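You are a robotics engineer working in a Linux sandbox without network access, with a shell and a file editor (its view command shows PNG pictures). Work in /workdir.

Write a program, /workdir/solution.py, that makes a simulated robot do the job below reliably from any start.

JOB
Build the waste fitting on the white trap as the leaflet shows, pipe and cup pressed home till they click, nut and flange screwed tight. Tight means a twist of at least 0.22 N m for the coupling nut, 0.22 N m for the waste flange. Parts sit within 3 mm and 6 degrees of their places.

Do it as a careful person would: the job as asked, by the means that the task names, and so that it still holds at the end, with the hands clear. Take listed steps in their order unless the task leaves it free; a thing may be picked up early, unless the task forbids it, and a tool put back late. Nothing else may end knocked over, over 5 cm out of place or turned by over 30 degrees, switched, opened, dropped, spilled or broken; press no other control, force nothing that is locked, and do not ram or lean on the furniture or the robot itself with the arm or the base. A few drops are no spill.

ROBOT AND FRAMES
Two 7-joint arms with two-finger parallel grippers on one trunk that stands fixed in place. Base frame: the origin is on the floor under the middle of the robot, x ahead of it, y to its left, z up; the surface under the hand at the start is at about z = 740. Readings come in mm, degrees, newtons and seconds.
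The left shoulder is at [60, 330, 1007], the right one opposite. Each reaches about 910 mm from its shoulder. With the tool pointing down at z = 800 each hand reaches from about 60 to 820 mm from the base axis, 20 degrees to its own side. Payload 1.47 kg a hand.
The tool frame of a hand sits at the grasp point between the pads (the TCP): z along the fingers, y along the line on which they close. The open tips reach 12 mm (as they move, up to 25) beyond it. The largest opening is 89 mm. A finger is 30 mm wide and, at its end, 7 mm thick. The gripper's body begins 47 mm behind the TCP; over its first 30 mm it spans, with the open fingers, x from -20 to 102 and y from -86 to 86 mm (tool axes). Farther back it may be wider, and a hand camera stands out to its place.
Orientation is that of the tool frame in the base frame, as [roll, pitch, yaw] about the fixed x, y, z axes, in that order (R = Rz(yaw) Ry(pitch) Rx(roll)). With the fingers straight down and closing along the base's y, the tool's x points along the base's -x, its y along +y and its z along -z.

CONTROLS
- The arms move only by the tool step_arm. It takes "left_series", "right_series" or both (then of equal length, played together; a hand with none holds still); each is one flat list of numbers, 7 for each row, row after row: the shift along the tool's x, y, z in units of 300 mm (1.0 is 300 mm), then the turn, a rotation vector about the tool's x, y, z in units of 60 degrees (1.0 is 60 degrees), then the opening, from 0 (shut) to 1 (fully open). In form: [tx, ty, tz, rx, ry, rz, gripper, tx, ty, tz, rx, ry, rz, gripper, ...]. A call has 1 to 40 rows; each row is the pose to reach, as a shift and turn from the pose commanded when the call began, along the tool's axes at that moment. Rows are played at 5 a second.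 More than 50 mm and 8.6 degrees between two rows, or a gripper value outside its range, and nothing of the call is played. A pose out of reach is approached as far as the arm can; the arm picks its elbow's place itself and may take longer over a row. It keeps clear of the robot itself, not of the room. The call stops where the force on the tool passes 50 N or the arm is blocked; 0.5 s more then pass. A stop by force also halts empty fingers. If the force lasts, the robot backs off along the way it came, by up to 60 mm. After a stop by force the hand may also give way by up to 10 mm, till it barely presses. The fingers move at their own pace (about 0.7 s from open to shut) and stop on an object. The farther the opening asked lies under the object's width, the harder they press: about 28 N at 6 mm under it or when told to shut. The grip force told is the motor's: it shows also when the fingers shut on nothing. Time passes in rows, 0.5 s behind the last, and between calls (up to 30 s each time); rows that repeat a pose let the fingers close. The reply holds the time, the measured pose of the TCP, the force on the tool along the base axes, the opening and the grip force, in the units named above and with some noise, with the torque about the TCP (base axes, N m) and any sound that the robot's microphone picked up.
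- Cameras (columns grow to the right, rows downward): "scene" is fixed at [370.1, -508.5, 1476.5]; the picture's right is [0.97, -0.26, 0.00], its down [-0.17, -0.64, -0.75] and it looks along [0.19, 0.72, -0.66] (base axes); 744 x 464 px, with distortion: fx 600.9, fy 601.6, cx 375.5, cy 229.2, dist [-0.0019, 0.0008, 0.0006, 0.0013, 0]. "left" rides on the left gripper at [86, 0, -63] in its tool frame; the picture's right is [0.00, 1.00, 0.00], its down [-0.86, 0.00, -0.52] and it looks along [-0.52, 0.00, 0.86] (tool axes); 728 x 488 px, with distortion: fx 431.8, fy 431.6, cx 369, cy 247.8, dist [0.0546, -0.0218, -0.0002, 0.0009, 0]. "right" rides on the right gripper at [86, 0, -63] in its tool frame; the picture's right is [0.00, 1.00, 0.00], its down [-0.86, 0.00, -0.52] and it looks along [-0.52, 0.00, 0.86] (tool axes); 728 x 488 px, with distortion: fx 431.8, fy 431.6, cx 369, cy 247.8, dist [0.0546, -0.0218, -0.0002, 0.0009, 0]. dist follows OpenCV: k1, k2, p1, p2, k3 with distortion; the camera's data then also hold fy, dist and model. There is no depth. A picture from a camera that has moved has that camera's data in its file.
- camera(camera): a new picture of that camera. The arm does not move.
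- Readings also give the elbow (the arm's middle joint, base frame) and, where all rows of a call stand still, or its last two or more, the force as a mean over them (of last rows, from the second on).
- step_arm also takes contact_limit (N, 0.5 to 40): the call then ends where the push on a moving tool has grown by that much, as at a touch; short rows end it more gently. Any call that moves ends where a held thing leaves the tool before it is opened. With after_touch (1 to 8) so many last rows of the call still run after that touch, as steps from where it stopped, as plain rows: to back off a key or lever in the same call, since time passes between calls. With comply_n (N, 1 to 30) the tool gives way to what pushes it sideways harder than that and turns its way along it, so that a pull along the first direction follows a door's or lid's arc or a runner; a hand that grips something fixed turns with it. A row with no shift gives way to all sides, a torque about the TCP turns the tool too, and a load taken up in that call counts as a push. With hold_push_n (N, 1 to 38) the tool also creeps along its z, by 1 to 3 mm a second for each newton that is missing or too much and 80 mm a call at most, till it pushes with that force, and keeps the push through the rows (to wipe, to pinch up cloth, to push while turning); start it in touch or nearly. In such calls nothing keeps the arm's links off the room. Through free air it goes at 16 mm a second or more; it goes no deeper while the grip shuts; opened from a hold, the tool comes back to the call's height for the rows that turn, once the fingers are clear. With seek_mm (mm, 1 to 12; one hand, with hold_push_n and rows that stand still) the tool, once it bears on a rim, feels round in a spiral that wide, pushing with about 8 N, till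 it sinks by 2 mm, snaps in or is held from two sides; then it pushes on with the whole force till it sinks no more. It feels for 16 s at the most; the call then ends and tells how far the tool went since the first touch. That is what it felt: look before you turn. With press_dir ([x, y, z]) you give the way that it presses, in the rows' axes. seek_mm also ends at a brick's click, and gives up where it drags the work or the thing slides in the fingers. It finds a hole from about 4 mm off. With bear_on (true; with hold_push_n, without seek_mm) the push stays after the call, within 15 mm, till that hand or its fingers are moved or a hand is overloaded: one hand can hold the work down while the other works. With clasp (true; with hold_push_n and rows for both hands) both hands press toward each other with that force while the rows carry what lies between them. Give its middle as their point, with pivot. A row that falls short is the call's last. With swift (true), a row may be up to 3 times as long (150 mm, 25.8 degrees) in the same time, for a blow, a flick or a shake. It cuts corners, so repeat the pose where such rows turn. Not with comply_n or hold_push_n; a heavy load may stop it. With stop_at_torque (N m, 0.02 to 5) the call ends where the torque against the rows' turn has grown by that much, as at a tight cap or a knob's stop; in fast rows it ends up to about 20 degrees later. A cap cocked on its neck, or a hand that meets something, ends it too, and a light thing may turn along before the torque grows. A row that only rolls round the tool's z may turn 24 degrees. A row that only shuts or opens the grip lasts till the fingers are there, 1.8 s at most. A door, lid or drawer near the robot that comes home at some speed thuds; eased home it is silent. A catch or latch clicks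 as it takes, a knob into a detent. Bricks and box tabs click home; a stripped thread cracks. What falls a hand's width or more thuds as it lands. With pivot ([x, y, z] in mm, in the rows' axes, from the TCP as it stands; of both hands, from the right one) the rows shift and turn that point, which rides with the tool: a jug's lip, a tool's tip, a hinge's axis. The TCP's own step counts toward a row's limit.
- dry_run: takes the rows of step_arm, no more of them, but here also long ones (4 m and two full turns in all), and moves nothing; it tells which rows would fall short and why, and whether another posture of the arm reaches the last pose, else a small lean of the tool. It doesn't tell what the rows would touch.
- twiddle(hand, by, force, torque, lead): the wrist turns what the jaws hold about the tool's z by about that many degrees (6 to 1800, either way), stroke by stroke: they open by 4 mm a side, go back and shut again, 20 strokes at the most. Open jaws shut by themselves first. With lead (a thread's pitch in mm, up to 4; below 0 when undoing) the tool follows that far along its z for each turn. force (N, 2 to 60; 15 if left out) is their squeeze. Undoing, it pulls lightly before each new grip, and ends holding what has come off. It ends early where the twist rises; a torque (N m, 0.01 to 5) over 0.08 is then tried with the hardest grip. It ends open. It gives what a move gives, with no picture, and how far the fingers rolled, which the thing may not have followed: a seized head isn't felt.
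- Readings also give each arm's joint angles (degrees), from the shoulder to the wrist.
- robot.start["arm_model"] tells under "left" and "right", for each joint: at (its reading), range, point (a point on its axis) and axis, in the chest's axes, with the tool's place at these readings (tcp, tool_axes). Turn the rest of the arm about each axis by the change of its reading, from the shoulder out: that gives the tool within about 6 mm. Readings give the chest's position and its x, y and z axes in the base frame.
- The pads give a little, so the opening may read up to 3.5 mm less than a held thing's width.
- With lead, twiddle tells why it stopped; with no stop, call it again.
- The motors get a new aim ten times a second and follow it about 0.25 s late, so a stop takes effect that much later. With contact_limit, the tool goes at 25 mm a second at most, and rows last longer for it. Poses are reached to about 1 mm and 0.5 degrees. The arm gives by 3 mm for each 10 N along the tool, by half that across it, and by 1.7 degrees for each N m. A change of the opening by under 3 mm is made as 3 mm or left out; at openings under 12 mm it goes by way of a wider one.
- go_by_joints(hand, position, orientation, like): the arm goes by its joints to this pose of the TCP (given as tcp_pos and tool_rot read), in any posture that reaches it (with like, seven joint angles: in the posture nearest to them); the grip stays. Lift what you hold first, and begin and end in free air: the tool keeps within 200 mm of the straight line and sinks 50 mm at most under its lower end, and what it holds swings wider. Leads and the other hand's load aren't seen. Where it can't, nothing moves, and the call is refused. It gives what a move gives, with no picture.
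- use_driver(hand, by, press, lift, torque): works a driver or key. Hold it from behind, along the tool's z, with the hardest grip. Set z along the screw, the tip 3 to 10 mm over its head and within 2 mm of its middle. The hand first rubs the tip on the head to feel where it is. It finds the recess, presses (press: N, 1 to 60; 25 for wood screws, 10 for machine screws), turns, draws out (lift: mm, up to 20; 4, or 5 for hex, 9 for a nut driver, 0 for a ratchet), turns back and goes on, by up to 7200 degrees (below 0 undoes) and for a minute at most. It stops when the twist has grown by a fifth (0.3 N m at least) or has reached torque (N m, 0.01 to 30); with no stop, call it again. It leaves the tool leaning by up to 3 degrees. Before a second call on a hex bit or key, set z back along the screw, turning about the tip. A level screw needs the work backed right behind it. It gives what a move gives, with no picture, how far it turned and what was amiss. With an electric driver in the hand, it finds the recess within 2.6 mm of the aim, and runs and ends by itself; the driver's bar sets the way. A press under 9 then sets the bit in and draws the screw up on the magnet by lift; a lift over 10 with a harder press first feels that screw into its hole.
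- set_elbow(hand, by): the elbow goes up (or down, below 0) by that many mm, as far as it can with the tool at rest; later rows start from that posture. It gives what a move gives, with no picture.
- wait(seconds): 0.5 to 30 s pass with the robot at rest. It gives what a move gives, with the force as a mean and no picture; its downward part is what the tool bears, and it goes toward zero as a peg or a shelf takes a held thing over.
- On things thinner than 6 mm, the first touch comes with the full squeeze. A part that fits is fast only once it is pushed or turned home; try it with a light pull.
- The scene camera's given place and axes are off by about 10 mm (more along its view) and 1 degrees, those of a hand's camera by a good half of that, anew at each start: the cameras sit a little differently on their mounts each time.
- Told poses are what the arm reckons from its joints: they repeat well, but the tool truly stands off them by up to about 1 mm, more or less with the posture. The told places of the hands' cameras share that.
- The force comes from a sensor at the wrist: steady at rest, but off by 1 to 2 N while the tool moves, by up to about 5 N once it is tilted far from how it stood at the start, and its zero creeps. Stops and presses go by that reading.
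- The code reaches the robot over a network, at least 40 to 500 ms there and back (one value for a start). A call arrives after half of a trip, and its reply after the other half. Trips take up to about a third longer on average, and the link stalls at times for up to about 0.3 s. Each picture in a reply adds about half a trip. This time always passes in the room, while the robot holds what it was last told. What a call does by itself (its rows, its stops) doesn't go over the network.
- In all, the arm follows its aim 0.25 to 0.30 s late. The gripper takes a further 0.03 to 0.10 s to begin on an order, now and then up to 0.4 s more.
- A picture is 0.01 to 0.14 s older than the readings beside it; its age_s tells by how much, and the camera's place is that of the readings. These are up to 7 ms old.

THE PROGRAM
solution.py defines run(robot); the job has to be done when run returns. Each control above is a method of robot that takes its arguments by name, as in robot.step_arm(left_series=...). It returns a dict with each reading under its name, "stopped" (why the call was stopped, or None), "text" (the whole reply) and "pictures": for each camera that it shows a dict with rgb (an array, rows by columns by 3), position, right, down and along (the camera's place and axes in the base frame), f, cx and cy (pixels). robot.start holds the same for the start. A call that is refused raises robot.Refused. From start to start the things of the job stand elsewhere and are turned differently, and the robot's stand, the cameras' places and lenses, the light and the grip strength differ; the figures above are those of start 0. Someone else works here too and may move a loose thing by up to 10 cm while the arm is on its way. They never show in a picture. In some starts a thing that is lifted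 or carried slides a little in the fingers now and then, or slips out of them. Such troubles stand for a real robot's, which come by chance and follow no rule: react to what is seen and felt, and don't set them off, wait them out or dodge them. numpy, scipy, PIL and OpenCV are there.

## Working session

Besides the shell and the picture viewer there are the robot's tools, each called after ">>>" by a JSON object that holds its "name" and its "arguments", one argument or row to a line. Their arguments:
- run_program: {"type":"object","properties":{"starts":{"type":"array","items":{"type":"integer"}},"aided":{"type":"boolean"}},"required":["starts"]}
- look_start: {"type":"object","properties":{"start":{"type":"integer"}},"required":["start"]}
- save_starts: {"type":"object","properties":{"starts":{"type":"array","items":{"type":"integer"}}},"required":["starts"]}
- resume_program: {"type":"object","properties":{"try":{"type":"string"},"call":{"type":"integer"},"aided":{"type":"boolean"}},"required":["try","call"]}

Start 0 reads:
clock: 0.0
left_tcp_pos: [414.0, 264.6, 1122.5]
left_tool_rot: [179.9, 0.1, -180.0]
left_contact_force: [0.0, 0.0, 0.0]
left_moment: [0.0, 0.0, 0.0]
left_grip_width: 88.8
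left_grip_force: 0.0
left_joint angles: [74.3, -35.2, -43.3, 111.7, -23.5, 94.9, -145.5]
left_elbow: [57.0, 472.0, 1268.9]
right_tcp_pos: [451.2, -103.0, 1025.3]
right_tool_rot: [-180.0, 0.0, -180.0]
right_contact_force: [0.0, 0.0, 0.0]
right_moment: [0.0, 0.0, 0.0]
right_grip_width: 88.8
right_grip_force: 0.1
right_joint angles: [29.2, -5.1, 0.9, 112.9, 0.1, 72.1, -149.9]
right_elbow: [83.0, -315.9, 1303.0]
chest position: [-0.0, -0.0, 1007.1]
chest axes: [[1.0, -0.0002, 0.0], [0.0002, 1.0, 0.0], [0.0, 0.0, 1.0]]
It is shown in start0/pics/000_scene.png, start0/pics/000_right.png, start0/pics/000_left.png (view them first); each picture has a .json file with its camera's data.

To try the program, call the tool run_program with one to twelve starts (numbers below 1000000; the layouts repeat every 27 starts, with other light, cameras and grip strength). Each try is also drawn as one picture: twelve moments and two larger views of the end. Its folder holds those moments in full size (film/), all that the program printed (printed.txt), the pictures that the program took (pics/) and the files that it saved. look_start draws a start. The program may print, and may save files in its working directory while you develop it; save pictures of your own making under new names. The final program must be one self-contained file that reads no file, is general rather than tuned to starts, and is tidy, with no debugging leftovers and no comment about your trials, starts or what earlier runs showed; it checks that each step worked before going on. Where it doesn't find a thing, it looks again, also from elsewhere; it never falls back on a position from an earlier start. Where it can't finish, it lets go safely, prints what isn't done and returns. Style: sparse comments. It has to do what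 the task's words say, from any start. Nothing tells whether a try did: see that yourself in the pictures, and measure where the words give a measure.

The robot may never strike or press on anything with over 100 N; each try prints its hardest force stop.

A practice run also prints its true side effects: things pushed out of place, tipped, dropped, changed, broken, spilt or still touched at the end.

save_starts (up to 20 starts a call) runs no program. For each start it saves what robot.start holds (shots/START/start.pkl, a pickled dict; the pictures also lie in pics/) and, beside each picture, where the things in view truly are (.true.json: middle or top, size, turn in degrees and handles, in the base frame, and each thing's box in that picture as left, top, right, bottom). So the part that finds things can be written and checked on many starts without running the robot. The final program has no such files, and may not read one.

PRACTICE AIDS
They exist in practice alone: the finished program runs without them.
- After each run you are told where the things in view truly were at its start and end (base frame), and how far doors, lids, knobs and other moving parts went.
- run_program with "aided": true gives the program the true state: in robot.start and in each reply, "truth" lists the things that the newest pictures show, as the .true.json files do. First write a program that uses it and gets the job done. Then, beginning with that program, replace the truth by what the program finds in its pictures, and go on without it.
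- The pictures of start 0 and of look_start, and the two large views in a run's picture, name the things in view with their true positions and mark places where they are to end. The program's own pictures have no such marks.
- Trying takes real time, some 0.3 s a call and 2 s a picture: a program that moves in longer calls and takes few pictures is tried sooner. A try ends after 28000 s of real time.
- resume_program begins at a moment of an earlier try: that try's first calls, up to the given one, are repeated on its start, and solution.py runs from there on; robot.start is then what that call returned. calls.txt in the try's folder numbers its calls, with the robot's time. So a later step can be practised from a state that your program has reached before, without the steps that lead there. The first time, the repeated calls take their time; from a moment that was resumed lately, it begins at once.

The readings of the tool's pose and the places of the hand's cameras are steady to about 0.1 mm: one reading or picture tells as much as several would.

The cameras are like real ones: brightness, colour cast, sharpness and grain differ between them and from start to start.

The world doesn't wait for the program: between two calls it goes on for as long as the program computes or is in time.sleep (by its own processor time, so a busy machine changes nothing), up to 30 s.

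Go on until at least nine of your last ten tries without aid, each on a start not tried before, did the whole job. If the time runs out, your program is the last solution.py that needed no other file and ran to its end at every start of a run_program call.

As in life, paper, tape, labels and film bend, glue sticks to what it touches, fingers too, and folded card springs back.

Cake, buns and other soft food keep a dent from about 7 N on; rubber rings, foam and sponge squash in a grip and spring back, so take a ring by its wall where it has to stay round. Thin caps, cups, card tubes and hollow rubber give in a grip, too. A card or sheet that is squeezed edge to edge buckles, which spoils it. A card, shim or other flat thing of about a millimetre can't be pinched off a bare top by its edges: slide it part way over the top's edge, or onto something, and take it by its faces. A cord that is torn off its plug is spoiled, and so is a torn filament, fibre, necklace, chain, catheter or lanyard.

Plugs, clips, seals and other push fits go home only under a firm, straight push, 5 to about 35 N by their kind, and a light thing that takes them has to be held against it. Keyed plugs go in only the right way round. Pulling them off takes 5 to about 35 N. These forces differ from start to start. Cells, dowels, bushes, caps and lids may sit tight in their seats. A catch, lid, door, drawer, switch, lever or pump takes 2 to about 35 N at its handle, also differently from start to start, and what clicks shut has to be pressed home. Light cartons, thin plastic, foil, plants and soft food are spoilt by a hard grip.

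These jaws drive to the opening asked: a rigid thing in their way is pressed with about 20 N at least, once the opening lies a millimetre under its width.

```bash
cd /workdir; ls -laR . | head -50; cat start0/pics/*.json; nproc; free -g; python3 -c "import cv2, scipy, numpy; print(cv2.__version__, scipy.__version__, numpy.__version__)"
```

```text
.:
total 16
drwxr-xr-x  4 agent agent 4096 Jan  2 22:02 .
drwxr-xr-x 22 root  root  4096 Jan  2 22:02 ..
drwxr-xr-x  2 agent agent 4096 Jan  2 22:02 pics
drwxr-xr-x  3 agent agent 4096 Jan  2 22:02 start0

./pics:
total 8
drwxr-xr-x 2 agent agent 4096 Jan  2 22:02 .
drwxr-xr-x 4 agent agent 4096 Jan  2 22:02 ..

./start0:
total 12
drwxr-xr-x 3 agent agent 4096 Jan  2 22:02 .
drwxr-xr-x 4 agent agent 4096 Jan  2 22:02 ..
drwxr-xr-x 2 agent agent 4096 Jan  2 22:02 pics

./start0/pics:
total 1488
drwxr-xr-x 2 agent agent   4096 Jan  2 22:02 .
drwxr-xr-x 3 agent agent   4096 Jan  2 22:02 ..
-rw-r--r-- 1 agent agent    272 Jan  1  1970 000_left.json
-rw-r--r-- 1 agent agent 505967 Jan  1  1970 000_left.png
-rw-r--r-- 1 agent agent    274 Jan  1  1970 000_right.json
-rw-r--r-- 1 agent agent 475056 Jan  1  1970 000_right.png
-rw-r--r-- 1 agent agent    275 Jan  1  1970 000_scene.json
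-rw-r--r-- 1 agent agent 518308 Jan  1  1970 000_scene.png
{"position": [328.2, 264.5, 1185.7], "right": [-0.0002, 1.0, 0.0006], "down": [0.8548, -0.0001, 0.5189], "along": [0.5189, 0.0006, -0.8548], "f": 431.8, "cx": 369.0, "cy": 247.8, "fy": 431.6, "dist": [0.0546, -0.0218, -0.0002, 0.0009, 0], "model": "radial", "age_s": 0.13}{"position": [364.9, -103.0, 1089.2], "right": [-0.001, 1.0, -0.0015], "down": [0.8558, 0.0015, 0.5172], "along": [0.5172, -0.0007, -0.8558], "f": 431.8, "cx": 369.0, "cy": 247.8, "fy": 431.6, "dist": [0.0546, -0.0218, -0.0002, 0.0009, 0], "model": "radial", "age_s": 0.124}{"position": [370.1, -508.5, 1476.5], "right": [0.9659, -0.2588, 0.0], "down": [-0.1715, -0.6401, -0.7489], "along": [0.1938, 0.7234, -0.6627], "f": 600.9, "cx": 375.5, "cy": 229.2, "fy": 601.6, "dist": [-0.0019, 0.0008, 0.0006, 0.0013, 0], "model": "radial", "age_s": 0.114}2
               total        used        free      shared  buff/cache   available
Mem:               3           0           3           0           0           3
Swap:              0           0           0
4.12.0 1.16.1 2.3.5
```

View /workdir/start0/pics/000_scene.png

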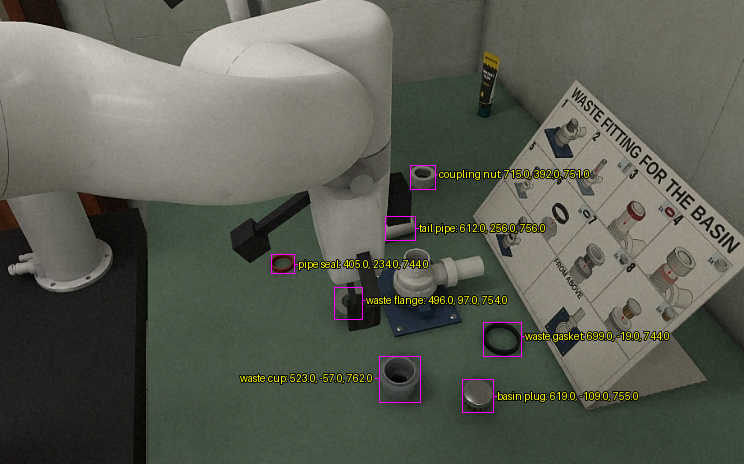

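View /workdir/start0/pics/000_right.png

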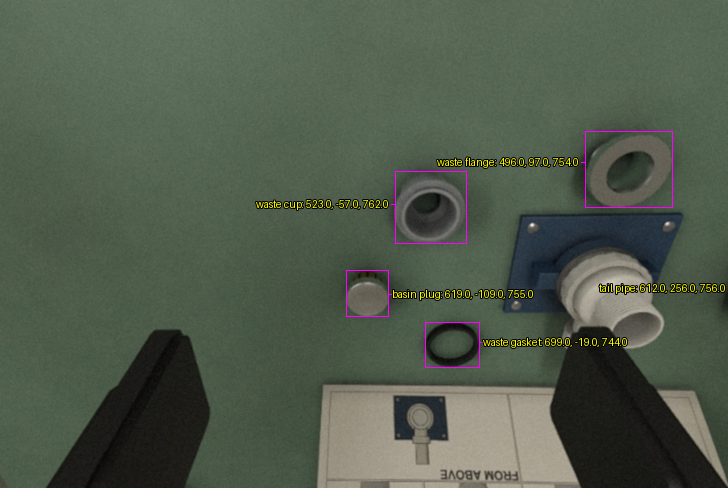

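View /workdir/start0/pics/000_left.png

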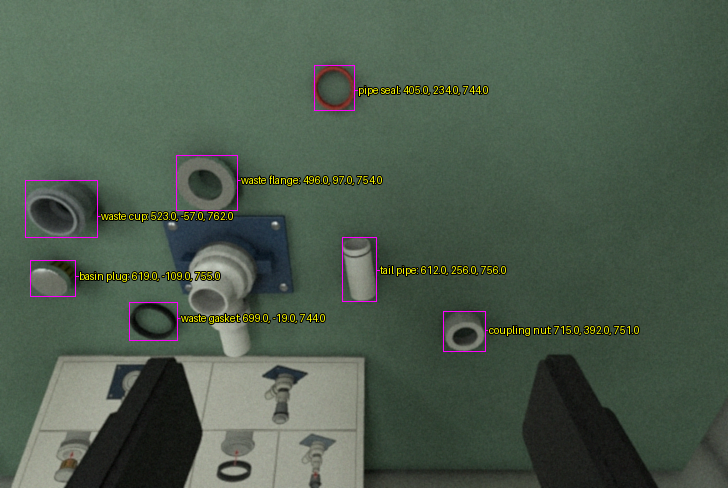

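>>> {"name": "save_starts", "arguments": {
  "starts": [0,1,2,3,4,5,6,7,8,9,10,11,12,13]
}}

```text
shots/0: start.pkl, pics/000_scene.true.json, pics/000_right.true.json, pics/000_left.true.json
shots/1: start.pkl, pics/000_scene.true.json, pics/000_right.true.json, pics/000_left.true.json
shots/2: start.pkl, pics/000_scene.true.json, pics/000_right.true.json, pics/000_left.true.json
shots/3: start.pkl, pics/000_scene.true.json, pics/000_right.true.json, pics/000_left.true.json
shots/4: start.pkl, pics/000_scene.true.json, pics/000_right.true.json, pics/000_left.true.json
shots/5: start.pkl, pics/000_scene.true.json, pics/000_right.true.json, pics/000_left.true.json
shots/6: start.pkl, pics/000_scene.true.json, pics/000_right.true.json, pics/000_left.true.json
shots/7: start.pkl, pics/000_scene.true.json, pics/000_right.true.json, pics/000_left.true.json
shots/8: start.pkl, pics/000_scene.true.json, pics/000_right.true.json, pics/000_left.true.json
shots/9: start.pkl, pics/000_scene.true.json, pics/000_right.true.json, pics/000_left.true.json
shots/10: start.pkl, pics/000_scene.true.json, pics/000_right.true.json, pics/000_left.true.json
shots/11: start.pkl, pics/000_scene.true.json, pics/000_right.true.json, pics/000_left.true.json
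shots/12: start.pkl, pics/000_scene.true.json, pics/000_right.true.json, pics/000_left.true.json
shots/13: start.pkl, pics/000_scene.true.json, pics/000_right.true.json, pics/000_left.true.json
```

>>> {"name": "look_start", "arguments": {
  "start": 1
}}

```text
clock: 0.0
left_tcp_pos: [437.3, 152.1, 1037.9]
left_tool_rot: [180.0, 0.0, 180.0]
left_contact_force: [0.0, 0.0, 0.0]
left_moment: [0.0, 0.0, 0.0]
left_grip_width: 88.8
left_grip_force: 0.1
left_joint angles: [40.1, -12.4, -13.4, 118.0, -2.9, 74.1, -152.2]
left_elbow: [58.1, 347.9, 1303.9]
right_tcp_pos: [407.9, -218.3, 1064.6]
right_tool_rot: [-180.0, 0.0, 180.0]
right_contact_force: [0.0, 0.0, 0.0]
right_moment: [0.0, 0.0, 0.0]
right_grip_width: 88.8
right_grip_force: 0.1
right_joint angles: [78.2, -35.0, -44.9, 121.5, -24.0, 85.4, -138.9]
right_elbow: [68.0, -472.1, 1268.0]
chest position: [-0.0, -0.1, 1006.9]
chest axes: [[1.0, -0.0002, 0.0], [0.0002, 1.0, 0.0], [0.0, 0.0, 1.0]]
pictures: runs/002_start1/pics/000_scene.png, runs/002_start1/pics/000_right.png, runs/002_start1/pics/000_left.png
```

```bash
cd /workdir; ls shots/0 shots/0/pics runs; cat shots/0/pics/000_scene.true.json; echo; cat shots/0/pics/000_left.true.json; python3 -c "
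import pickle
d=pickle.load(open('shots/0/start.pkl','rb'))
for k,v in d.items():
    if k=='pictures':
        for c,p in v.items(): print(c,{a:(b if a!='rgb' else b.shape) for a,b in p.items()})
    else: print(k,repr(v))
"
```

```text
runs:
002_start1

shots/0:
pics
start.pkl

shots/0/pics:
000_left.json
000_left.png
000_left.true.json
000_right.json
000_right.png
000_right.true.json
000_scene.json
000_scene.png
000_scene.true.json
{"time_s": 0.0, "things": [{"name": "pipe seal", "centre": [405.0, 234.0, 744.0], "size": [39.0, 39.0, 8.0], "yaw": -121.0, "tilt": 0, "foot_top_z": [740.0, 748.0], "box": [271, 254, 294, 273]}, {"name": "waste gasket", "centre": [699.0, -19.0, 744.0], "size": [55.0, 55.0, 9.0], "yaw": 45.0, "tilt": 0, "foot_top_z": [740.0, 749.0], "box": [483, 322, 521, 356]}, {"name": "basin plug", "centre": [619.0, -109.0, 755.0], "size": [40.0, 40.0, 31.0], "yaw": -152.0, "tilt": 0, "foot_top_z": [740.0, 771.0], "box": [462, 379, 493, 412]}, {"name": "tail pipe", "centre": [612.0, 256.0, 756.0], "size": [31.0, 31.0, 72.0], "yaw": 157.0, "tilt": 90, "foot_top_z": [740.0, 771.0], "box": [385, 216, 415, 240]}, {"name": "coupling nut", "centre": [715.0, 392.0, 751.0], "size": [49.0, 49.0, 22.0], "yaw": -138.0, "tilt": 0, "foot_top_z": [740.0, 762.0], "box": [410, 165, 435, 189]}, {"name": "waste cup", "centre": [523.0, -57.0, 762.0], "size": [54.0, 54.0, 45.0], "yaw": 139.0, "tilt": 0, "foot_top_z": [740.0, 785.0], "box": [379, 356, 420, 402]}, {"name": "waste flange", "centre": [496.0, 97.0, 754.0], "size": [58.0, 58.0, 28.0], "yaw": -131.0, "tilt": 0, "foot_top_z": [740.0, 768.0], "box": [334, 287, 362, 319]}]}
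{"time_s": 0.0, "things": [{"name": "pipe seal", "centre": [405.0, 234.0, 744.0], "size": [39.0, 39.0, 8.0], "yaw": -121.0, "tilt": 0, "foot_top_z": [740.0, 748.0], "box": [314, 65, 354, 110]}, {"name": "waste gasket", "centre": [699.0, -19.0, 744.0], "size": [55.0, 55.0, 9.0], "yaw": 45.0, "tilt": 0, "foot_top_z": [740.0, 749.0], "box": [129, 302, 177, 340]}, {"name": "basin plug", "centre": [619.0, -109.0, 755.0], "size": [40.0, 40.0, 31.0], "yaw": -152.0, "tilt": 0, "foot_top_z": [740.0, 771.0], "box": [30, 260, 75, 296]}, {"name": "tail pipe", "centre": [612.0, 256.0, 756.0], "size": [31.0, 31.0, 72.0], "yaw": 157.0, "tilt": 90, "foot_top_z": [740.0, 771.0], "box": [342, 237, 376, 301]}, {"name": "coupling nut", "centre": [715.0, 392.0, 751.0], "size": [49.0, 49.0, 22.0], "yaw": -138.0, "tilt": 0, "foot_top_z": [740.0, 762.0], "box": [443, 311, 485, 351]}, {"name": "waste cup", "centre": [523.0, -57.0, 762.0], "size": [54.0, 54.0, 45.0], "yaw": 139.0, "tilt": 0, "foot_top_z": [740.0, 785.0], "box": [25, 180, 97, 237]}, {"name": "waste flange", "centre": [496.0, 97.0, 754.0], "size": [58.0, 58.0, 28.0], "yaw": -131.0, "tilt": 0, "foot_top_z": [740.0, 768.0], "box": [176, 155, 237, 210]}]}stopped None
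text 'clock: 0.0\nleft_tcp_pos: [414.0, 264.6, 1122.5]\nleft_tool_rot: [179.9, 0.1, -180.0]\nleft_contact_force: [0.0, 0.0, 0.0]\nleft_moment: [0.0, 0.0, 0.0]\nleft_grip_width: 88.8\nleft_grip_force: 0.0\nleft_joint angles: [74.3, -35.2, -43.3, 111.7, -23.5, 94.9, -145.5]\nleft_elbow: [57.0, 472.0, 1268.9]\nright_tcp_pos: [451.2, -103.0, 1025.3]\nright_tool_rot: [-180.0, 0.0, -180.0]\nright_contact_force: [0.0, 0.0, 0.0]\nright_moment: [0.0, 0.0, 0.0]\nright_grip_width: 88.8\nright_grip_force: 0.1\nright_joint angles: [29.2, -5.1, 0.9, 112.9, 0.1, 72.1, -149.9]\nright_elbow: [83.0, -315.9, 1303.0]\nchest position: [-0.0, -0.0, 1007.1]\nchest axes: [[1.0, -0.0002, 0.0], [0.0002, 1.0, 0.0], [0.0, 0.0, 1.0]]'
clock 0.0
left_tcp_pos [414.0, 264.6, 1122.5]
left_tool_rot [179.9, 0.1, -180.0]
left_contact_force [0.0, 0.0, 0.0]
left_moment [0.0, 0.0, 0.0]
left_grip_width 88.8
left_grip_force 0.0
left_joint angles [74.3, -35.2, -43.3, 111.7, -23.5, 94.9, -145.5]
left_elbow [57.0, 472.0, 1268.9]
right_tcp_pos [451.2, -103.0, 1025.3]
right_tool_rot [-180.0, 0.0, -180.0]
right_contact_force [0.0, 0.0, 0.0]
right_moment [0.0, 0.0, 0.0]
right_grip_width 88.8
right_grip_force 0.1
right_joint angles [29.2, -5.1, 0.9, 112.9, 0.1, 72.1, -149.9]
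right_elbow [83.0, -315.9, 1303.0]
chest position [-0.0, -0.0, 1007.1]
chest axes [[1.0, -0.0002, 0.0], [0.0002, 1.0, 0.0], [0.0, 0.0, 1.0]]
scene {'position': array([ 370.1, -508.5, 1476.5]), 'right': array([ 0.9659, -0.2588,  0.    ]), 'down': array([-0.1715, -0.6401, -0.7489]), 'along': array([ 0.1938,  0.7234, -0.6627]), 'f': 600.9, 'cx': 375.5, 'cy': 229.2, 'fy': 601.6, 'dist': array([-0.0019,  0.0008,  0.0006,  0.0013,  0.    ]), 'model': 'radial', 'age_s': 0.114, 'rgb': (464, 744, 3)}
right {'position': array([ 364.9, -103. , 1089.2]), 'right': array([-0.001 ,  1.    , -0.0015]), 'down': array([0.8558, 0.0015, 0.5172]), 'along': array([ 5.172e-01, -7.000e-04, -8.558e-01]), 'f': 431.8, 'cx': 369.0, 'cy': 247.8, 'fy': 431.6, 'dist': array([ 0.0546, -0.0218, -0.0002,  0.0009,  0.    ]), 'model': 'radial', 'age_s': 0.124, 'rgb': (488, 728, 3)}
left {'position': array([ 328.2,  264.5, 1185.7]), 'right': array([-2.e-04,  1.e+00,  6.e-04]), 'down': array([ 8.548e-01, -1.000e-04,  5.189e-01]), 'along': array([ 5.189e-01,  6.000e-04, -8.548e-01]), 'f': 431.8, 'cx': 369.0, 'cy': 247.8, 'fy': 431.6, 'dist': array([ 0.0546, -0.0218, -0.0002,  0.0009,  0.    ]), 'model': 'radial', 'age_s': 0.13, 'rgb': (488, 728, 3)}
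arm_model {'left': {'at': [74.26, -35.16, -43.28, 111.74, -23.48, 94.89, -145.53], 'range': [[-175.0, 175.0], [-116.0, 118.0], [-175.0, 175.0], [-3.0, 181.0], [-175.0, 175.0], [-95.0, 178.0], [-175.0, 175.0]], 'point': [[60.0, 330.0, 0.0], [60.0, 330.0, 0.0], [14.2, 492.4, 239.5], [57.3, 472.1, 261.6], [350.8, 307.5, 362.1], [350.8, 307.5, 362.1], [413.7, 264.6, 265.2]], 'axis': [[0.0, 0.0, -1.0], [0.9625, 0.2713, 0.0], [0.1563, -0.5543, -0.8176], [0.5486, 0.737, -0.3948], [-0.8208, 0.5646, -0.0866], [0.5665, 0.824, 0.0023], [-0.0025, -0.0011, 1.0]], 'slides': [False, False, False, False, False, False, False], 'tcp': [414.0, 264.7, 115.4], 'tool_axes': [[-1.0, 0.0006, -0.0025], [0.0006, 1.0, 0.0011], [0.0025, 0.0011, -1.0]]}, 'right': {'at': [29.18, -5.05, 0.93, 112.95, 0.07, 72.1, -149.93], 'range': [[-175.0, 175.0], [-116.0, 118.0], [-175.0, 175.0], [-3.0, 181.0], [-175.0, 175.0], [-95.0, 178.0], [-175.0, 175.0]], 'point': [[60.0, -330.0, 0.0], [60.0, -330.0, 0.0], [37.5, -342.6, 291.9], [82.7, -316.3, 296.5], [385.3, -141.0, 265.0], [385.3, -141.0, 265.0], [451.1, -102.9, 168.0]], 'axis': [[0.0, 0.0, 1.0], [-0.4876, 0.8731, 0.0], [-0.0769, -0.043, 0.9961], [-0.5016, 0.8651, -0.0014], [0.8235, 0.4769, -0.3073], [-0.5013, 0.8653, -0.0002], [0.0002, -0.0002, -1.0]], 'slides': [False, False, False, False, False, False, False], 'tcp': [451.1, -102.9, 18.2], 'tool_axes': [[-1.0, -0.0003, -0.0002], [-0.0003, 1.0, -0.0002], [0.0002, -0.0002, -1.0]]}}
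```

View /workdir/runs/002_start1/pics/000_scene.png

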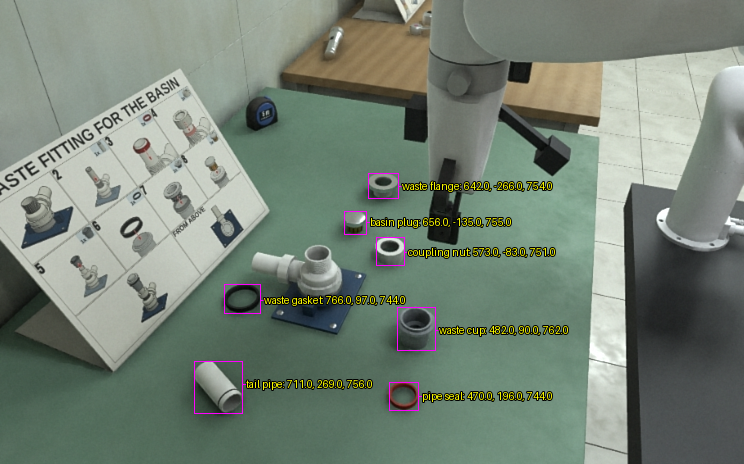

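>>> {"name": "save_starts", "arguments": {
  "starts": [14,15,16,17,18,19,20,21,22,23,24,25,26]
}}

```text
shots/14: start.pkl, pics/000_scene.true.json, pics/000_right.true.json, pics/000_left.true.json
shots/15: start.pkl, pics/000_scene.true.json, pics/000_right.true.json, pics/000_left.true.json
shots/16: start.pkl, pics/000_scene.true.json, pics/000_right.true.json, pics/000_left.true.json
shots/17: start.pkl, pics/000_scene.true.json, pics/000_right.true.json, pics/000_left.true.json
shots/18: start.pkl, pics/000_scene.true.json, pics/000_right.true.json, pics/000_left.true.json
shots/19: start.pkl, pics/000_scene.true.json, pics/000_right.true.json, pics/000_left.true.json
shots/20: start.pkl, pics/000_scene.true.json, pics/000_right.true.json, pics/000_left.true.json
shots/21: start.pkl, pics/000_scene.true.json, pics/000_right.true.json, pics/000_left.true.json
shots/22: start.pkl, pics/000_scene.true.json, pics/000_right.true.json, pics/000_left.true.json
shots/23: start.pkl, pics/000_scene.true.json, pics/000_right.true.json, pics/000_left.true.json
shots/24: start.pkl, pics/000_scene.true.json, pics/000_right.true.json, pics/000_left.true.json
shots/25: start.pkl, pics/000_scene.true.json, pics/000_right.true.json, pics/000_left.true.json
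shots/26: start.pkl, pics/000_scene.true.json, pics/000_right.true.json, pics/000_left.true.json
```

```bash
cd /workdir; mkdir -p tmp; cat > tmp/mont.py <<'E'
import cv2,numpy as np,sys
def mont(files,out,cols=3,scale=1.0,labels=None):
    ims=[]
    for i,f in enumerate(files):
        im=cv2.imread(f) if isinstance(f,str) else f
        im=cv2.resize(im,None,fx=scale,fy=scale,interpolation=cv2.INTER_AREA if scale<1 else cv2.INTER_CUBIC)
        if labels: cv2.putText(im,str(labels[i]),(5,18),0,0.6,(0,255,255),2)
        ims.append(im)
    h=max(i.shape[0] for i in ims); w=max(i.shape[1] for i in ims)
    rows=(len(ims)+cols-1)//cols
    M=np.zeros((rows*h,cols*w,3),np.uint8)
    for k,im in enumerate(ims):
        r,c=divmod(k,cols); M[r*h:r*h+im.shape[0],c*w:c*w+im.shape[1]]=im
    cv2.imwrite(out,M)
if __name__=='__main__':
    import os
    cols=int(sys.argv[2]); sc=float(sys.argv[3]); fs=sys.argv[4:]
    mont(fs,sys.argv[1],cols,sc,[ '/'.join(f.split('/')[-3:]).replace('/pics','')[-28:] for f in fs])
E
python3 tmp/mont.py tmp/m1.png 3 0.85 $(for i in 2 3 4 5 6 7 8 9 10 11 12 13; do echo shots/$i/pics/000_scene.png; done)
python3 - <<'E'
import json,pickle,glob
for s in range(14):
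    d=pickle.load(open(f'shots/{s}/start.pkl','rb'))
    T={}
    for f in glob.glob(f'shots/{s}/pics/*.true.json'):
        for t in json.load(open(f))['things']: T[t['name']]=t
    print(s,d['left_tcp_pos'],d['right_tcp_pos'],d['pictures']['scene']['position'],d['chest position'])
    for n in sorted(T): t=T[n]; print('    ',n,t['centre'],t['size'],t['yaw'],t['tilt'],t['foot_top_z'])
E
```

```text
0 [414.0, 264.6, 1122.5] [451.2, -103.0, 1025.3] [ 370.1 -508.5 1476.5] [-0.0, -0.0, 1007.1]
     basin plug [619.0, -109.0, 755.0] [40.0, 40.0, 31.0] -152.0 0 [740.0, 771.0]
     coupling nut [715.0, 392.0, 751.0] [49.0, 49.0, 22.0] -138.0 0 [740.0, 762.0]
     pipe seal [405.0, 234.0, 744.0] [39.0, 39.0, 8.0] -121.0 0 [740.0, 748.0]
     tail pipe [612.0, 256.0, 756.0] [31.0, 31.0, 72.0] 157.0 90 [740.0, 771.0]
     waste cup [523.0, -57.0, 762.0] [54.0, 54.0, 45.0] 139.0 0 [740.0, 785.0]
     waste flange [496.0, 97.0, 754.0] [58.0, 58.0, 28.0] -131.0 0 [740.0, 768.0]
     waste gasket [699.0, -19.0, 744.0] [55.0, 55.0, 9.0] 45.0 0 [740.0, 749.0]
1 [437.3, 152.1, 1037.9] [407.9, -218.3, 1064.6] [ 351.4  684.6 1415.8] [-0.0, -0.1, 1006.9]
     basin plug [656.0, -135.0, 755.0] [40.0, 40.0, 31.0] -79.0 0 [740.0, 771.0]
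     coupling nut [573.0, -83.0, 751.0] [49.0, 49.0, 22.0] -146.0 0 [740.0, 762.0]
     pipe seal [470.0, 196.0, 744.0] [39.0, 39.0, 8.0] -40.0 0 [740.0, 748.0]
     tail pipe [711.0, 269.0, 756.0] [31.0, 31.0, 72.0] 3.0 90 [740.0, 771.0]
     waste cup [482.0, 90.0, 762.0] [54.0, 54.0, 45.0] 125.0 0 [740.0, 785.0]
     waste flange [642.0, -266.0, 754.0] [58.0, 58.0, 28.0] -38.0 0 [740.0, 768.0]
     waste gasket [766.0, 97.0, 744.0] [55.0, 55.0, 9.0] 134.0 0 [740.0, 749.0]
2 [478.9, 631.2, 1017.5] [406.4, -221.5, 1081.0] [  68.6  568.4 1772.8] [0.0, 0.1, 1006.9]
     basin plug [492.0, -305.0, 755.0] [40.0, 40.0, 31.0] 12.0 0 [740.0, 771.0]
     coupling nut [580.0, 91.0, 751.0] [49.0, 49.0, 22.0] -126.0 0 [740.0, 762.0]
     pipe seal [701.0, 50.0, 744.0] [39.0, 39.0, 8.0] -72.0 0 [740.0, 748.0]
     tail pipe [661.0, 204.0, 756.0] [31.0, 31.0, 72.0] -95.0 90 [740.0, 771.0]
     waste cup [424.0, -49.0, 762.0] [54.0, 54.0, 45.0] 36.0 0 [740.0, 785.0]
     waste flange [468.0, -154.0, 754.0] [58.0, 58.0, 28.0] -161.0 0 [740.0, 768.0]
     waste gasket [708.0, -374.0, 744.0] [55.0, 55.0, 9.0] 71.0 0 [740.0, 749.0]
3 [443.1, 133.3, 1051.3] [474.2, -269.5, 1017.6] [ 308.9  652.9 1424.5] [-0.1, -0.0, 1007.2]
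     basin plug [471.0, -227.0, 755.0] [40.0, 40.0, 31.0] 19.0 0 [740.0, 771.0]
     coupling nut [482.0, 2.0, 751.0] [49.0, 49.0, 22.0] 27.0 0 [740.0, 762.0]
     pipe seal [567.0, 204.0, 744.0] [39.0, 39.0, 8.0] -78.0 0 [740.0, 748.0]
     tail pipe [740.0, 253.0, 756.0] [31.0, 31.0, 72.0] -152.0 90 [740.0, 771.0]
     waste cup [703.0, -38.0, 762.0] [54.0, 54.0, 45.0] -126.0 0 [740.0, 785.0]
     waste flange [676.0, -137.0, 754.0] [58.0, 58.0, 28.0] 118.0 0 [740.0, 768.0]
     waste gasket [456.0, 156.0, 744.0] [55.0, 55.0, 9.0] -104.0 0 [740.0, 749.0]
4 [377.7, 102.6, 1121.2] [392.5, -245.5, 1109.3] [ 221.7  552.6 1381.1] [-0.3, 0.2, 1006.8]
     basin plug [716.0, -178.0, 755.0] [40.0, 40.0, 31.0] -174.0 0 [740.0, 771.0]
     coupling nut [716.0, 96.0, 751.0] [49.0, 49.0, 22.0] -170.0 0 [740.0, 762.0]
     pipe seal [575.0, 217.0, 744.0] [39.0, 39.0, 8.0] -130.0 0 [740.0, 748.0]
     tail pipe [589.0, 125.0, 756.0] [31.0, 31.0, 72.0] 127.0 90 [740.0, 771.0]
     waste cup [611.0, -172.0, 762.0] [54.0, 54.0, 45.0] -142.0 0 [740.0, 785.0]
     waste flange [705.0, -384.0, 754.0] [58.0, 58.0, 28.0] 136.0 0 [740.0, 768.0]
     waste gasket [514.0, -177.0, 744.0] [55.0, 55.0, 9.0] 122.0 0 [740.0, 749.0]
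5 [429.4, 172.1, 1071.1] [419.7, -195.5, 1038.0] [ 502.3  541.7 1642.1] [-0.0, -0.1, 1006.9]
     basin plug [693.0, -213.0, 755.0] [40.0, 40.0, 31.0] 36.0 0 [740.0, 771.0]
     coupling nut [747.0, 205.0, 751.0] [49.0, 49.0, 22.0] -152.0 0 [740.0, 762.0]
     pipe seal [529.0, 21.0, 744.0] [39.0, 39.0, 8.0] -159.0 0 [740.0, 748.0]
     tail pipe [539.0, 245.0, 756.0] [31.0, 31.0, 72.0] 52.0 90 [740.0, 771.0]
     waste cup [666.0, 229.0, 762.0] [54.0, 54.0, 45.0] -79.0 0 [740.0, 785.0]
     waste flange [499.0, 105.0, 754.0] [58.0, 58.0, 28.0] 140.0 0 [740.0, 768.0]
     waste gasket [589.0, -108.0, 744.0] [55.0, 55.0, 9.0] -75.0 0 [740.0, 749.0]
6 [353.1, 169.3, 1115.1] [411.6, -212.3, 1025.9] [ 224.2  610.7 1858.5] [0.1, 0.1, 1007.0]
     basin plug [451.0, -112.0, 755.0] [40.0, 40.0, 31.0] -9.0 0 [740.0, 771.0]
     coupling nut [604.0, 192.0, 751.0] [49.0, 49.0, 22.0] 103.0 0 [740.0, 762.0]
     pipe seal [716.0, -51.0, 744.0] [39.0, 39.0, 8.0] 52.0 0 [740.0, 748.0]
     tail pipe [713.0, 179.0, 756.0] [31.0, 31.0, 72.0] 156.0 90 [740.0, 771.0]
     waste cup [443.0, 58.0, 762.0] [54.0, 54.0, 45.0] 125.0 0 [740.0, 785.0]
     waste flange [583.0, -224.0, 754.0] [58.0, 58.0, 28.0] -5.0 0 [740.0, 768.0]
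     waste gasket [575.0, -80.0, 744.0] [55.0, 55.0, 9.0] -101.0 0 [740.0, 749.0]
7 [414.7, 206.1, 1080.8] [374.0, -113.3, 1113.8] [ 377.1 -495.2 1544. ] [0.2, 0.0, 1007.1]
     basin plug [552.0, -147.0, 755.0] [40.0, 40.0, 31.0] -155.0 0 [740.0, 771.0]
     coupling nut [499.0, 380.0, 751.0] [49.0, 49.0, 22.0] 77.0 0 [740.0, 762.0]
     pipe seal [538.0, -33.0, 744.0] [39.0, 39.0, 8.0] 121.0 0 [740.0, 748.0]
     tail pipe [526.0, 138.0, 756.0] [31.0, 31.0, 72.0] 55.0 90 [740.0, 771.0]
     waste cup [529.0, -239.0, 762.0] [54.0, 54.0, 45.0] 150.0 0 [740.0, 785.0]
     waste flange [680.0, -66.0, 754.0] [58.0, 58.0, 28.0] -9.0 0 [740.0, 768.0]
     waste gasket [443.0, 113.0, 744.0] [55.0, 55.0, 9.0] 151.0 0 [740.0, 749.0]
8 [563.5, 311.3, 1025.4] [419.0, -196.4, 1022.7] [ 185.3 -743.1 1255.3] [-0.1, 0.2, 1007.0]
     basin plug [478.0, 103.0, 755.0] [40.0, 40.0, 31.0] 108.0 0 [740.0, 771.0]
     coupling nut [572.0, 280.0, 751.0] [49.0, 49.0, 22.0] 167.0 0 [740.0, 762.0]
     leaflet [887.0, 98.0, 873.0] [420.0, 193.0, 265.0] -93.0 0 [740.0, 1005.0]
     pipe seal [680.0, -43.0, 744.0] [39.0, 39.0, 8.0] -177.0 0 [740.0, 748.0]
     tail pipe [668.0, 343.0, 756.0] [31.0, 31.0, 72.0] 76.0 90 [740.0, 771.0]
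     waste cup [368.0, 38.0, 762.0] [54.0, 54.0, 45.0] -33.0 0 [740.0, 785.0]
     waste flange [795.0, -257.0, 754.0] [58.0, 58.0, 28.0] -97.0 0 [740.0, 768.0]
     waste gasket [401.0, -64.0, 744.0] [55.0, 55.0, 9.0] 22.0 0 [740.0, 749.0]
9 [375.5, 352.0, 1075.6] [514.0, -24.3, 1018.1] [ 199.5  700.7 1535.8] [0.0, 0.2, 1007.1]
     basin plug [490.0, 125.0, 755.0] [40.0, 40.0, 31.0] 58.0 0 [740.0, 771.0]
     coupling nut [688.0, 451.0, 751.0] [49.0, 49.0, 22.0] 95.0 0 [740.0, 762.0]
     pipe seal [565.0, 356.0, 744.0] [39.0, 39.0, 8.0] 87.0 0 [740.0, 748.0]
     tail pipe [720.0, 298.0, 756.0] [31.0, 31.0, 72.0] -120.0 90 [740.0, 771.0]
     waste cup [728.0, -8.0, 762.0] [54.0, 54.0, 45.0] -27.0 0 [740.0, 785.0]
     waste flange [609.0, -40.0, 754.0] [58.0, 58.0, 28.0] 107.0 0 [740.0, 768.0]
     waste gasket [700.0, -106.0, 744.0] [55.0, 55.0, 9.0] -52.0 0 [740.0, 749.0]
10 [386.4, 254.7, 1074.2] [396.9, -546.5, 1105.3] [  78.  -649.2 2033.2] [-0.1, -0.1, 1007.1]
     basin plug [725.0, -64.0, 755.0] [40.0, 40.0, 31.0] 31.0 0 [740.0, 771.0]
     coupling nut [688.0, 320.0, 751.0] [49.0, 49.0, 22.0] -110.0 0 [740.0, 762.0]
     pipe seal [613.0, 443.0, 744.0] [39.0, 39.0, 8.0] 115.0 0 [740.0, 748.0]
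     tail pipe [541.0, 328.0, 756.0] [31.0, 31.0, 72.0] 62.0 90 [740.0, 771.0]
     waste cup [519.0, 218.0, 762.0] [54.0, 54.0, 45.0] 122.0 0 [740.0, 785.0]
     waste flange [663.0, -201.0, 754.0] [58.0, 58.0, 28.0] 2.0 0 [740.0, 768.0]
     waste gasket [623.0, -76.0, 744.0] [55.0, 55.0, 9.0] -166.0 0 [740.0, 749.0]
11 [358.7, 157.0, 1096.2] [331.4, -625.1, 1048.9] [ 155.3  529.9 1448.1] [-0.0, -0.1, 1007.0]
     basin plug [624.0, -327.0, 755.0] [40.0, 40.0, 31.0] -119.0 0 [740.0, 771.0]
     coupling nut [560.0, 249.0, 751.0] [49.0, 49.0, 22.0] -132.0 0 [740.0, 762.0]
     pipe seal [523.0, 154.0, 744.0] [39.0, 39.0, 8.0] 135.0 0 [740.0, 748.0]
     tail pipe [469.0, 24.0, 756.0] [31.0, 31.0, 72.0] -129.0 90 [740.0, 771.0]
     waste cup [664.0, 74.0, 762.0] [54.0, 54.0, 45.0] 165.0 0 [740.0, 785.0]
     waste flange [706.0, -259.0, 754.0] [58.0, 58.0, 28.0] -68.0 0 [740.0, 768.0]
     waste gasket [475.0, -94.0, 744.0] [55.0, 55.0, 9.0] 36.0 0 [740.0, 749.0]
12 [394.5, 242.0, 1056.3] [377.8, -103.3, 1124.0] [ 343.5 -625.1 1372.7] [0.1, 0.1, 1006.9]
     basin plug [643.0, -42.0, 755.0] [40.0, 40.0, 31.0] -70.0 0 [740.0, 771.0]
     coupling nut [754.0, 262.0, 751.0] [49.0, 49.0, 22.0] -166.0 0 [740.0, 762.0]
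     pipe seal [685.0, 281.0, 744.0] [39.0, 39.0, 8.0] 79.0 0 [740.0, 748.0]
     tail pipe [538.0, 141.0, 756.0] [31.0, 31.0, 72.0] 142.0 90 [734.0, 778.0]
     waste cup [555.0, 251.0, 762.0] [54.0, 54.0, 45.0] 152.0 0 [740.0, 785.0]
     waste flange [443.0, -75.0, 754.0] [58.0, 58.0, 28.0] -75.0 0 [740.0, 768.0]
     waste gasket [561.0, -95.0, 744.0] [55.0, 55.0, 9.0] 105.0 0 [740.0, 749.0]
13 [379.8, 264.8, 1078.9] [385.0, -72.4, 1065.3] [ 207.5 -566.2 1360.2] [0.1, -0.0, 1007.1]
     basin plug [577.0, -182.0, 755.0] [40.0, 40.0, 31.0] 87.0 0 [740.0, 771.0]
     coupling nut [677.0, 300.0, 751.0] [49.0, 49.0, 22.0] -116.0 0 [740.0, 762.0]
     pipe seal [455.0, 342.0, 744.0] [39.0, 39.0, 8.0] 70.0 0 [740.0, 748.0]
     tail pipe [757.0, 410.0, 756.0] [31.0, 31.0, 72.0] -56.0 90 [740.0, 771.0]
     waste cup [563.0, 245.0, 762.0] [54.0, 54.0, 45.0] 139.0 0 [740.0, 785.0]
     waste flange [672.0, -42.0, 754.0] [58.0, 58.0, 28.0] 155.0 0 [740.0, 768.0]
     waste gasket [519.0, -9.0, 744.0] [55.0, 55.0, 9.0] -168.0 0 [740.0, 749.0]
```

View /workdir/tmp/m1.png

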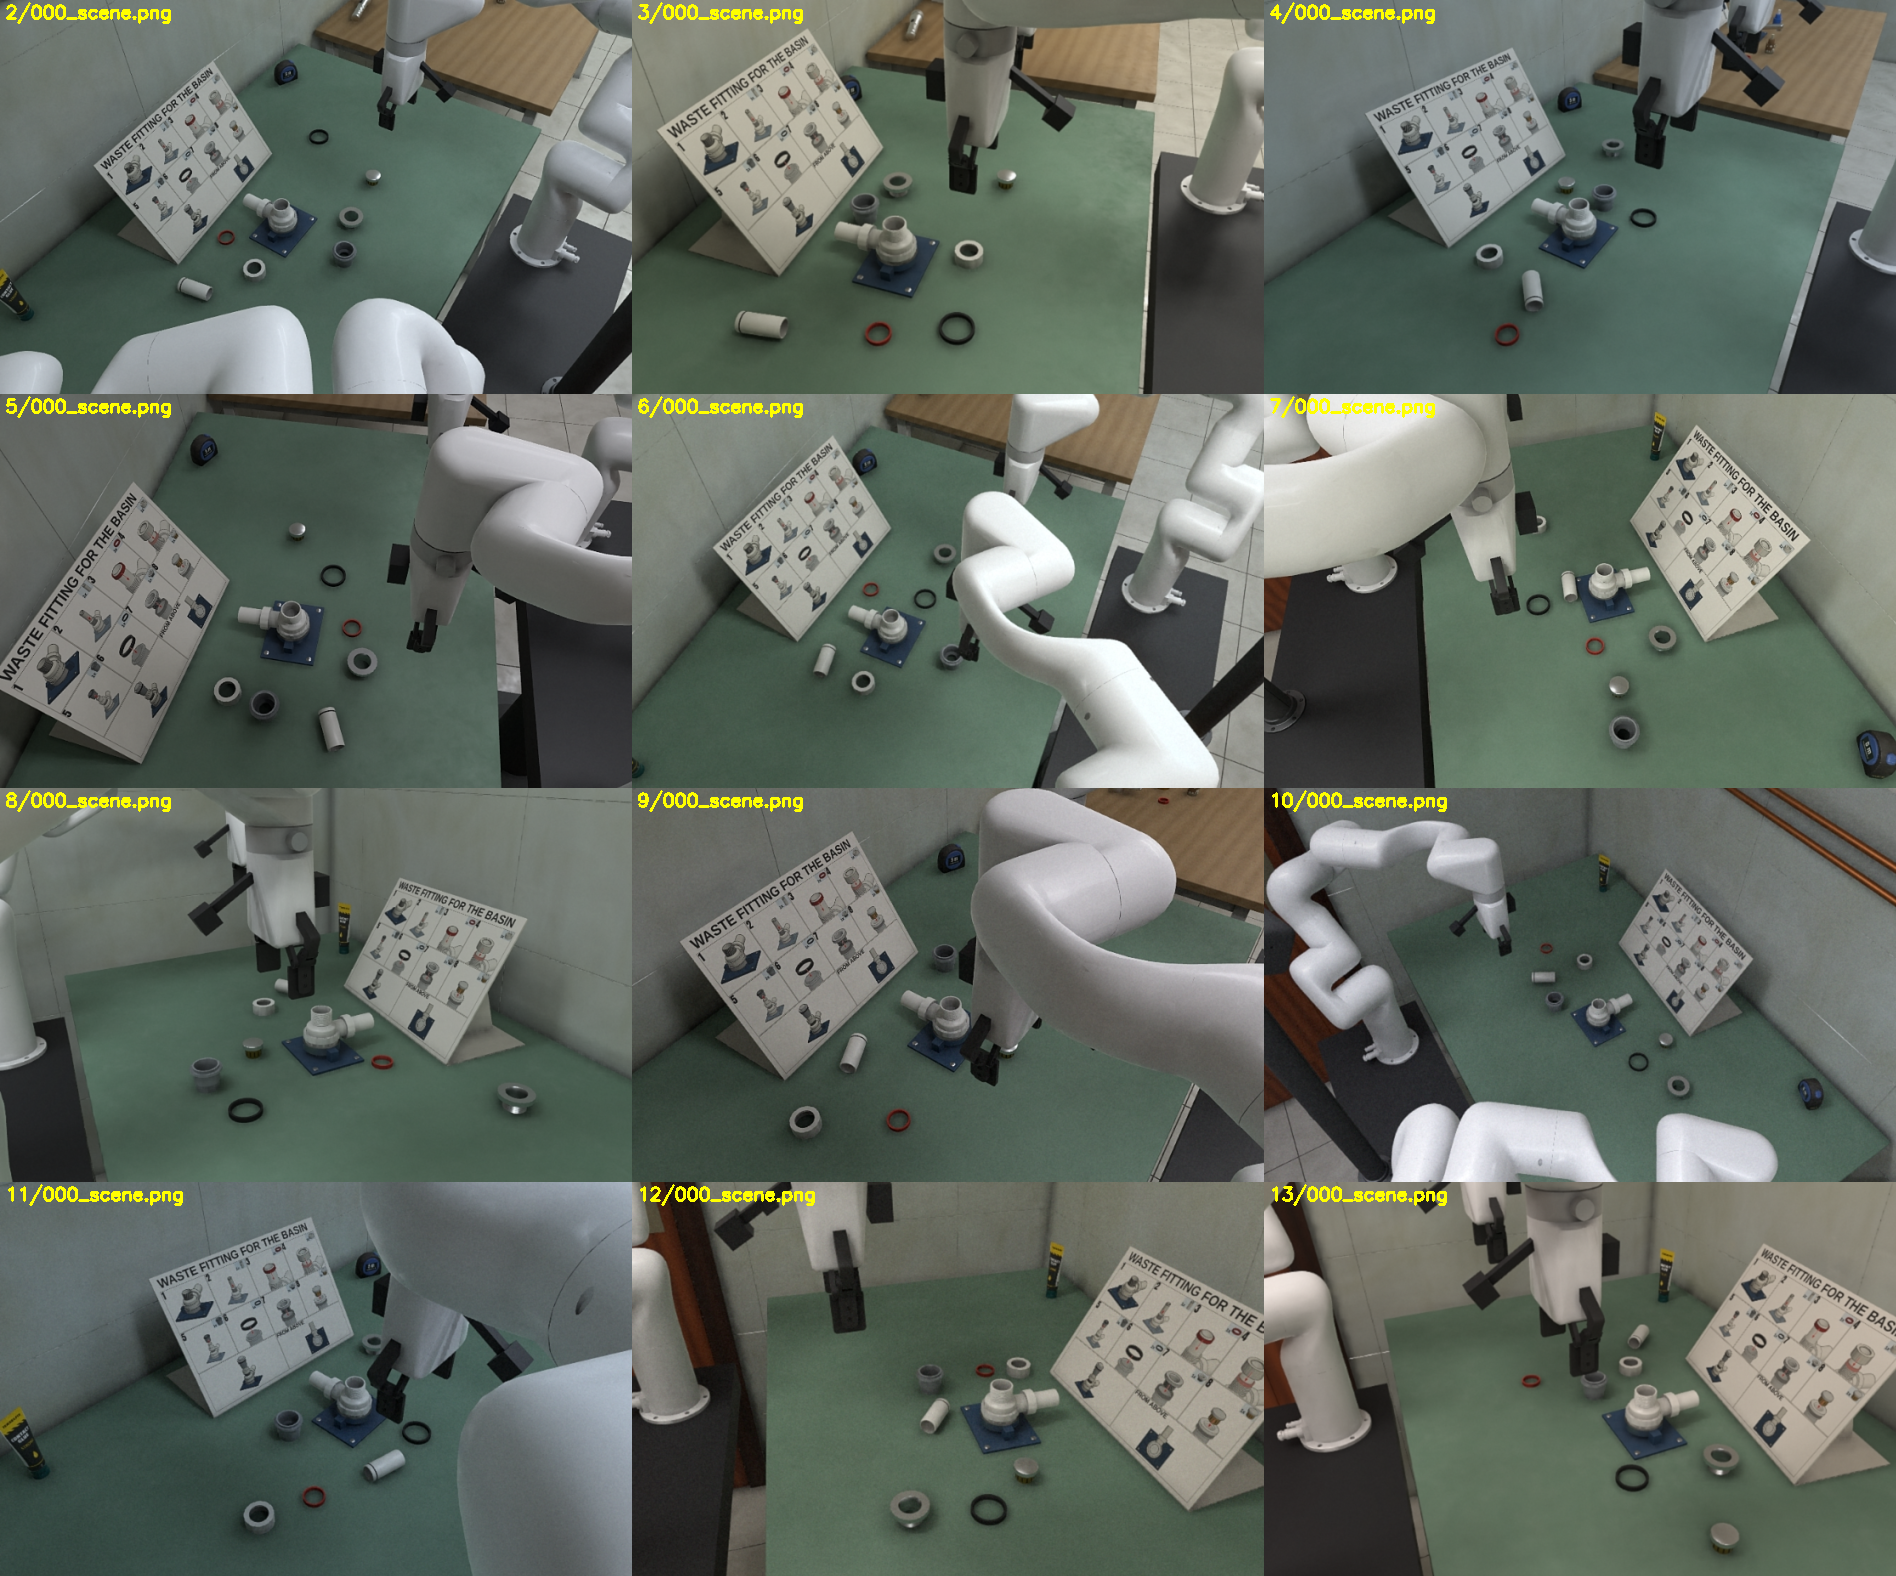

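```bash
cd /workdir; cat > tmp/lib0.py <<'E'
import numpy as np, cv2
from scipy.spatial.transform import Rotation as Rot

def rpy(a): return Rot.from_euler('xyz', a, degrees=True).as_matrix()
def rz(d): return Rot.from_euler('z', d, degrees=True).as_matrix()
def ry(d): return Rot.from_euler('y', d, degrees=True).as_matrix()
def rx(d): return Rot.from_euler('x', d, degrees=True).as_matrix()
DOWN = np.diag([-1., 1., -1.])

class Arm:
    def __init__(s, robot, side):
        s.robot, s.side = robot, side
        s.take(robot.start); s.grip = min(1., s.width / 88.8)
    def take(s, r):
        s.r = r
        s.p = np.array(r[s.side + '_tcp_pos'], float); s.R = rpy(r[s.side + '_tool_rot'])
        s.width = r[s.side + '_grip_width']
        s.F = np.array(r[s.side + '_contact_force'])
        return r
    def rows(s, p, R, g, step=45, astep=8):
        d = s.R.T @ (p - s.p); w = Rot.from_matrix(s.R.T @ R).as_rotvec(degrees=True)
        n = int(max(1, np.ceil(np.linalg.norm(d) / step), np.ceil(np.linalg.norm(w) / astep)))
        return [list(d * k / n / 300) + list(w * k / n / 60) + [g] for k in range(1, n + 1)]
    def play(s, rows, **kw):
        return s.take(s.robot.step_arm(**{s.side + '_series': [float(v) for r in rows for v in r]}, **kw))
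    def move(s, p, R=None, g=None, step=45, astep=8, **kw):
        p = np.array(p, float); R = s.R if R is None else R
        if g is not None: s.grip = g
        while True:
            rows = s.rows(p, R, s.grip, step, astep)
            r = s.play(rows[:40], **kw)
            if len(rows) <= 40 or r['stopped']: return r
E
cat tmp/lib0.py > solution.py; cat >> solution.py <<'E'

def run(robot):
    L, Rr = Arm(robot, 'left'), Arm(robot, 'right')
    r = Rr.move([400, -400, 1050], DOWN); print(r['text'], list(r['pictures']))
    Rt = ry(-25) @ DOWN
    for y in (230, 100, -20):
        for x, z in ((800, 1010), (745, 925)):
            r = L.move([x, y, z + 30], Rt); print(r['text'], list(r['pictures']))
            r = robot.camera(camera='left')
    print(r['text'], r.keys())
    L.move([560, 100, 1000], DOWN)
    robot.camera(camera='left')
    robot.camera(camera='scene')
E
```

```text
(no output)
```

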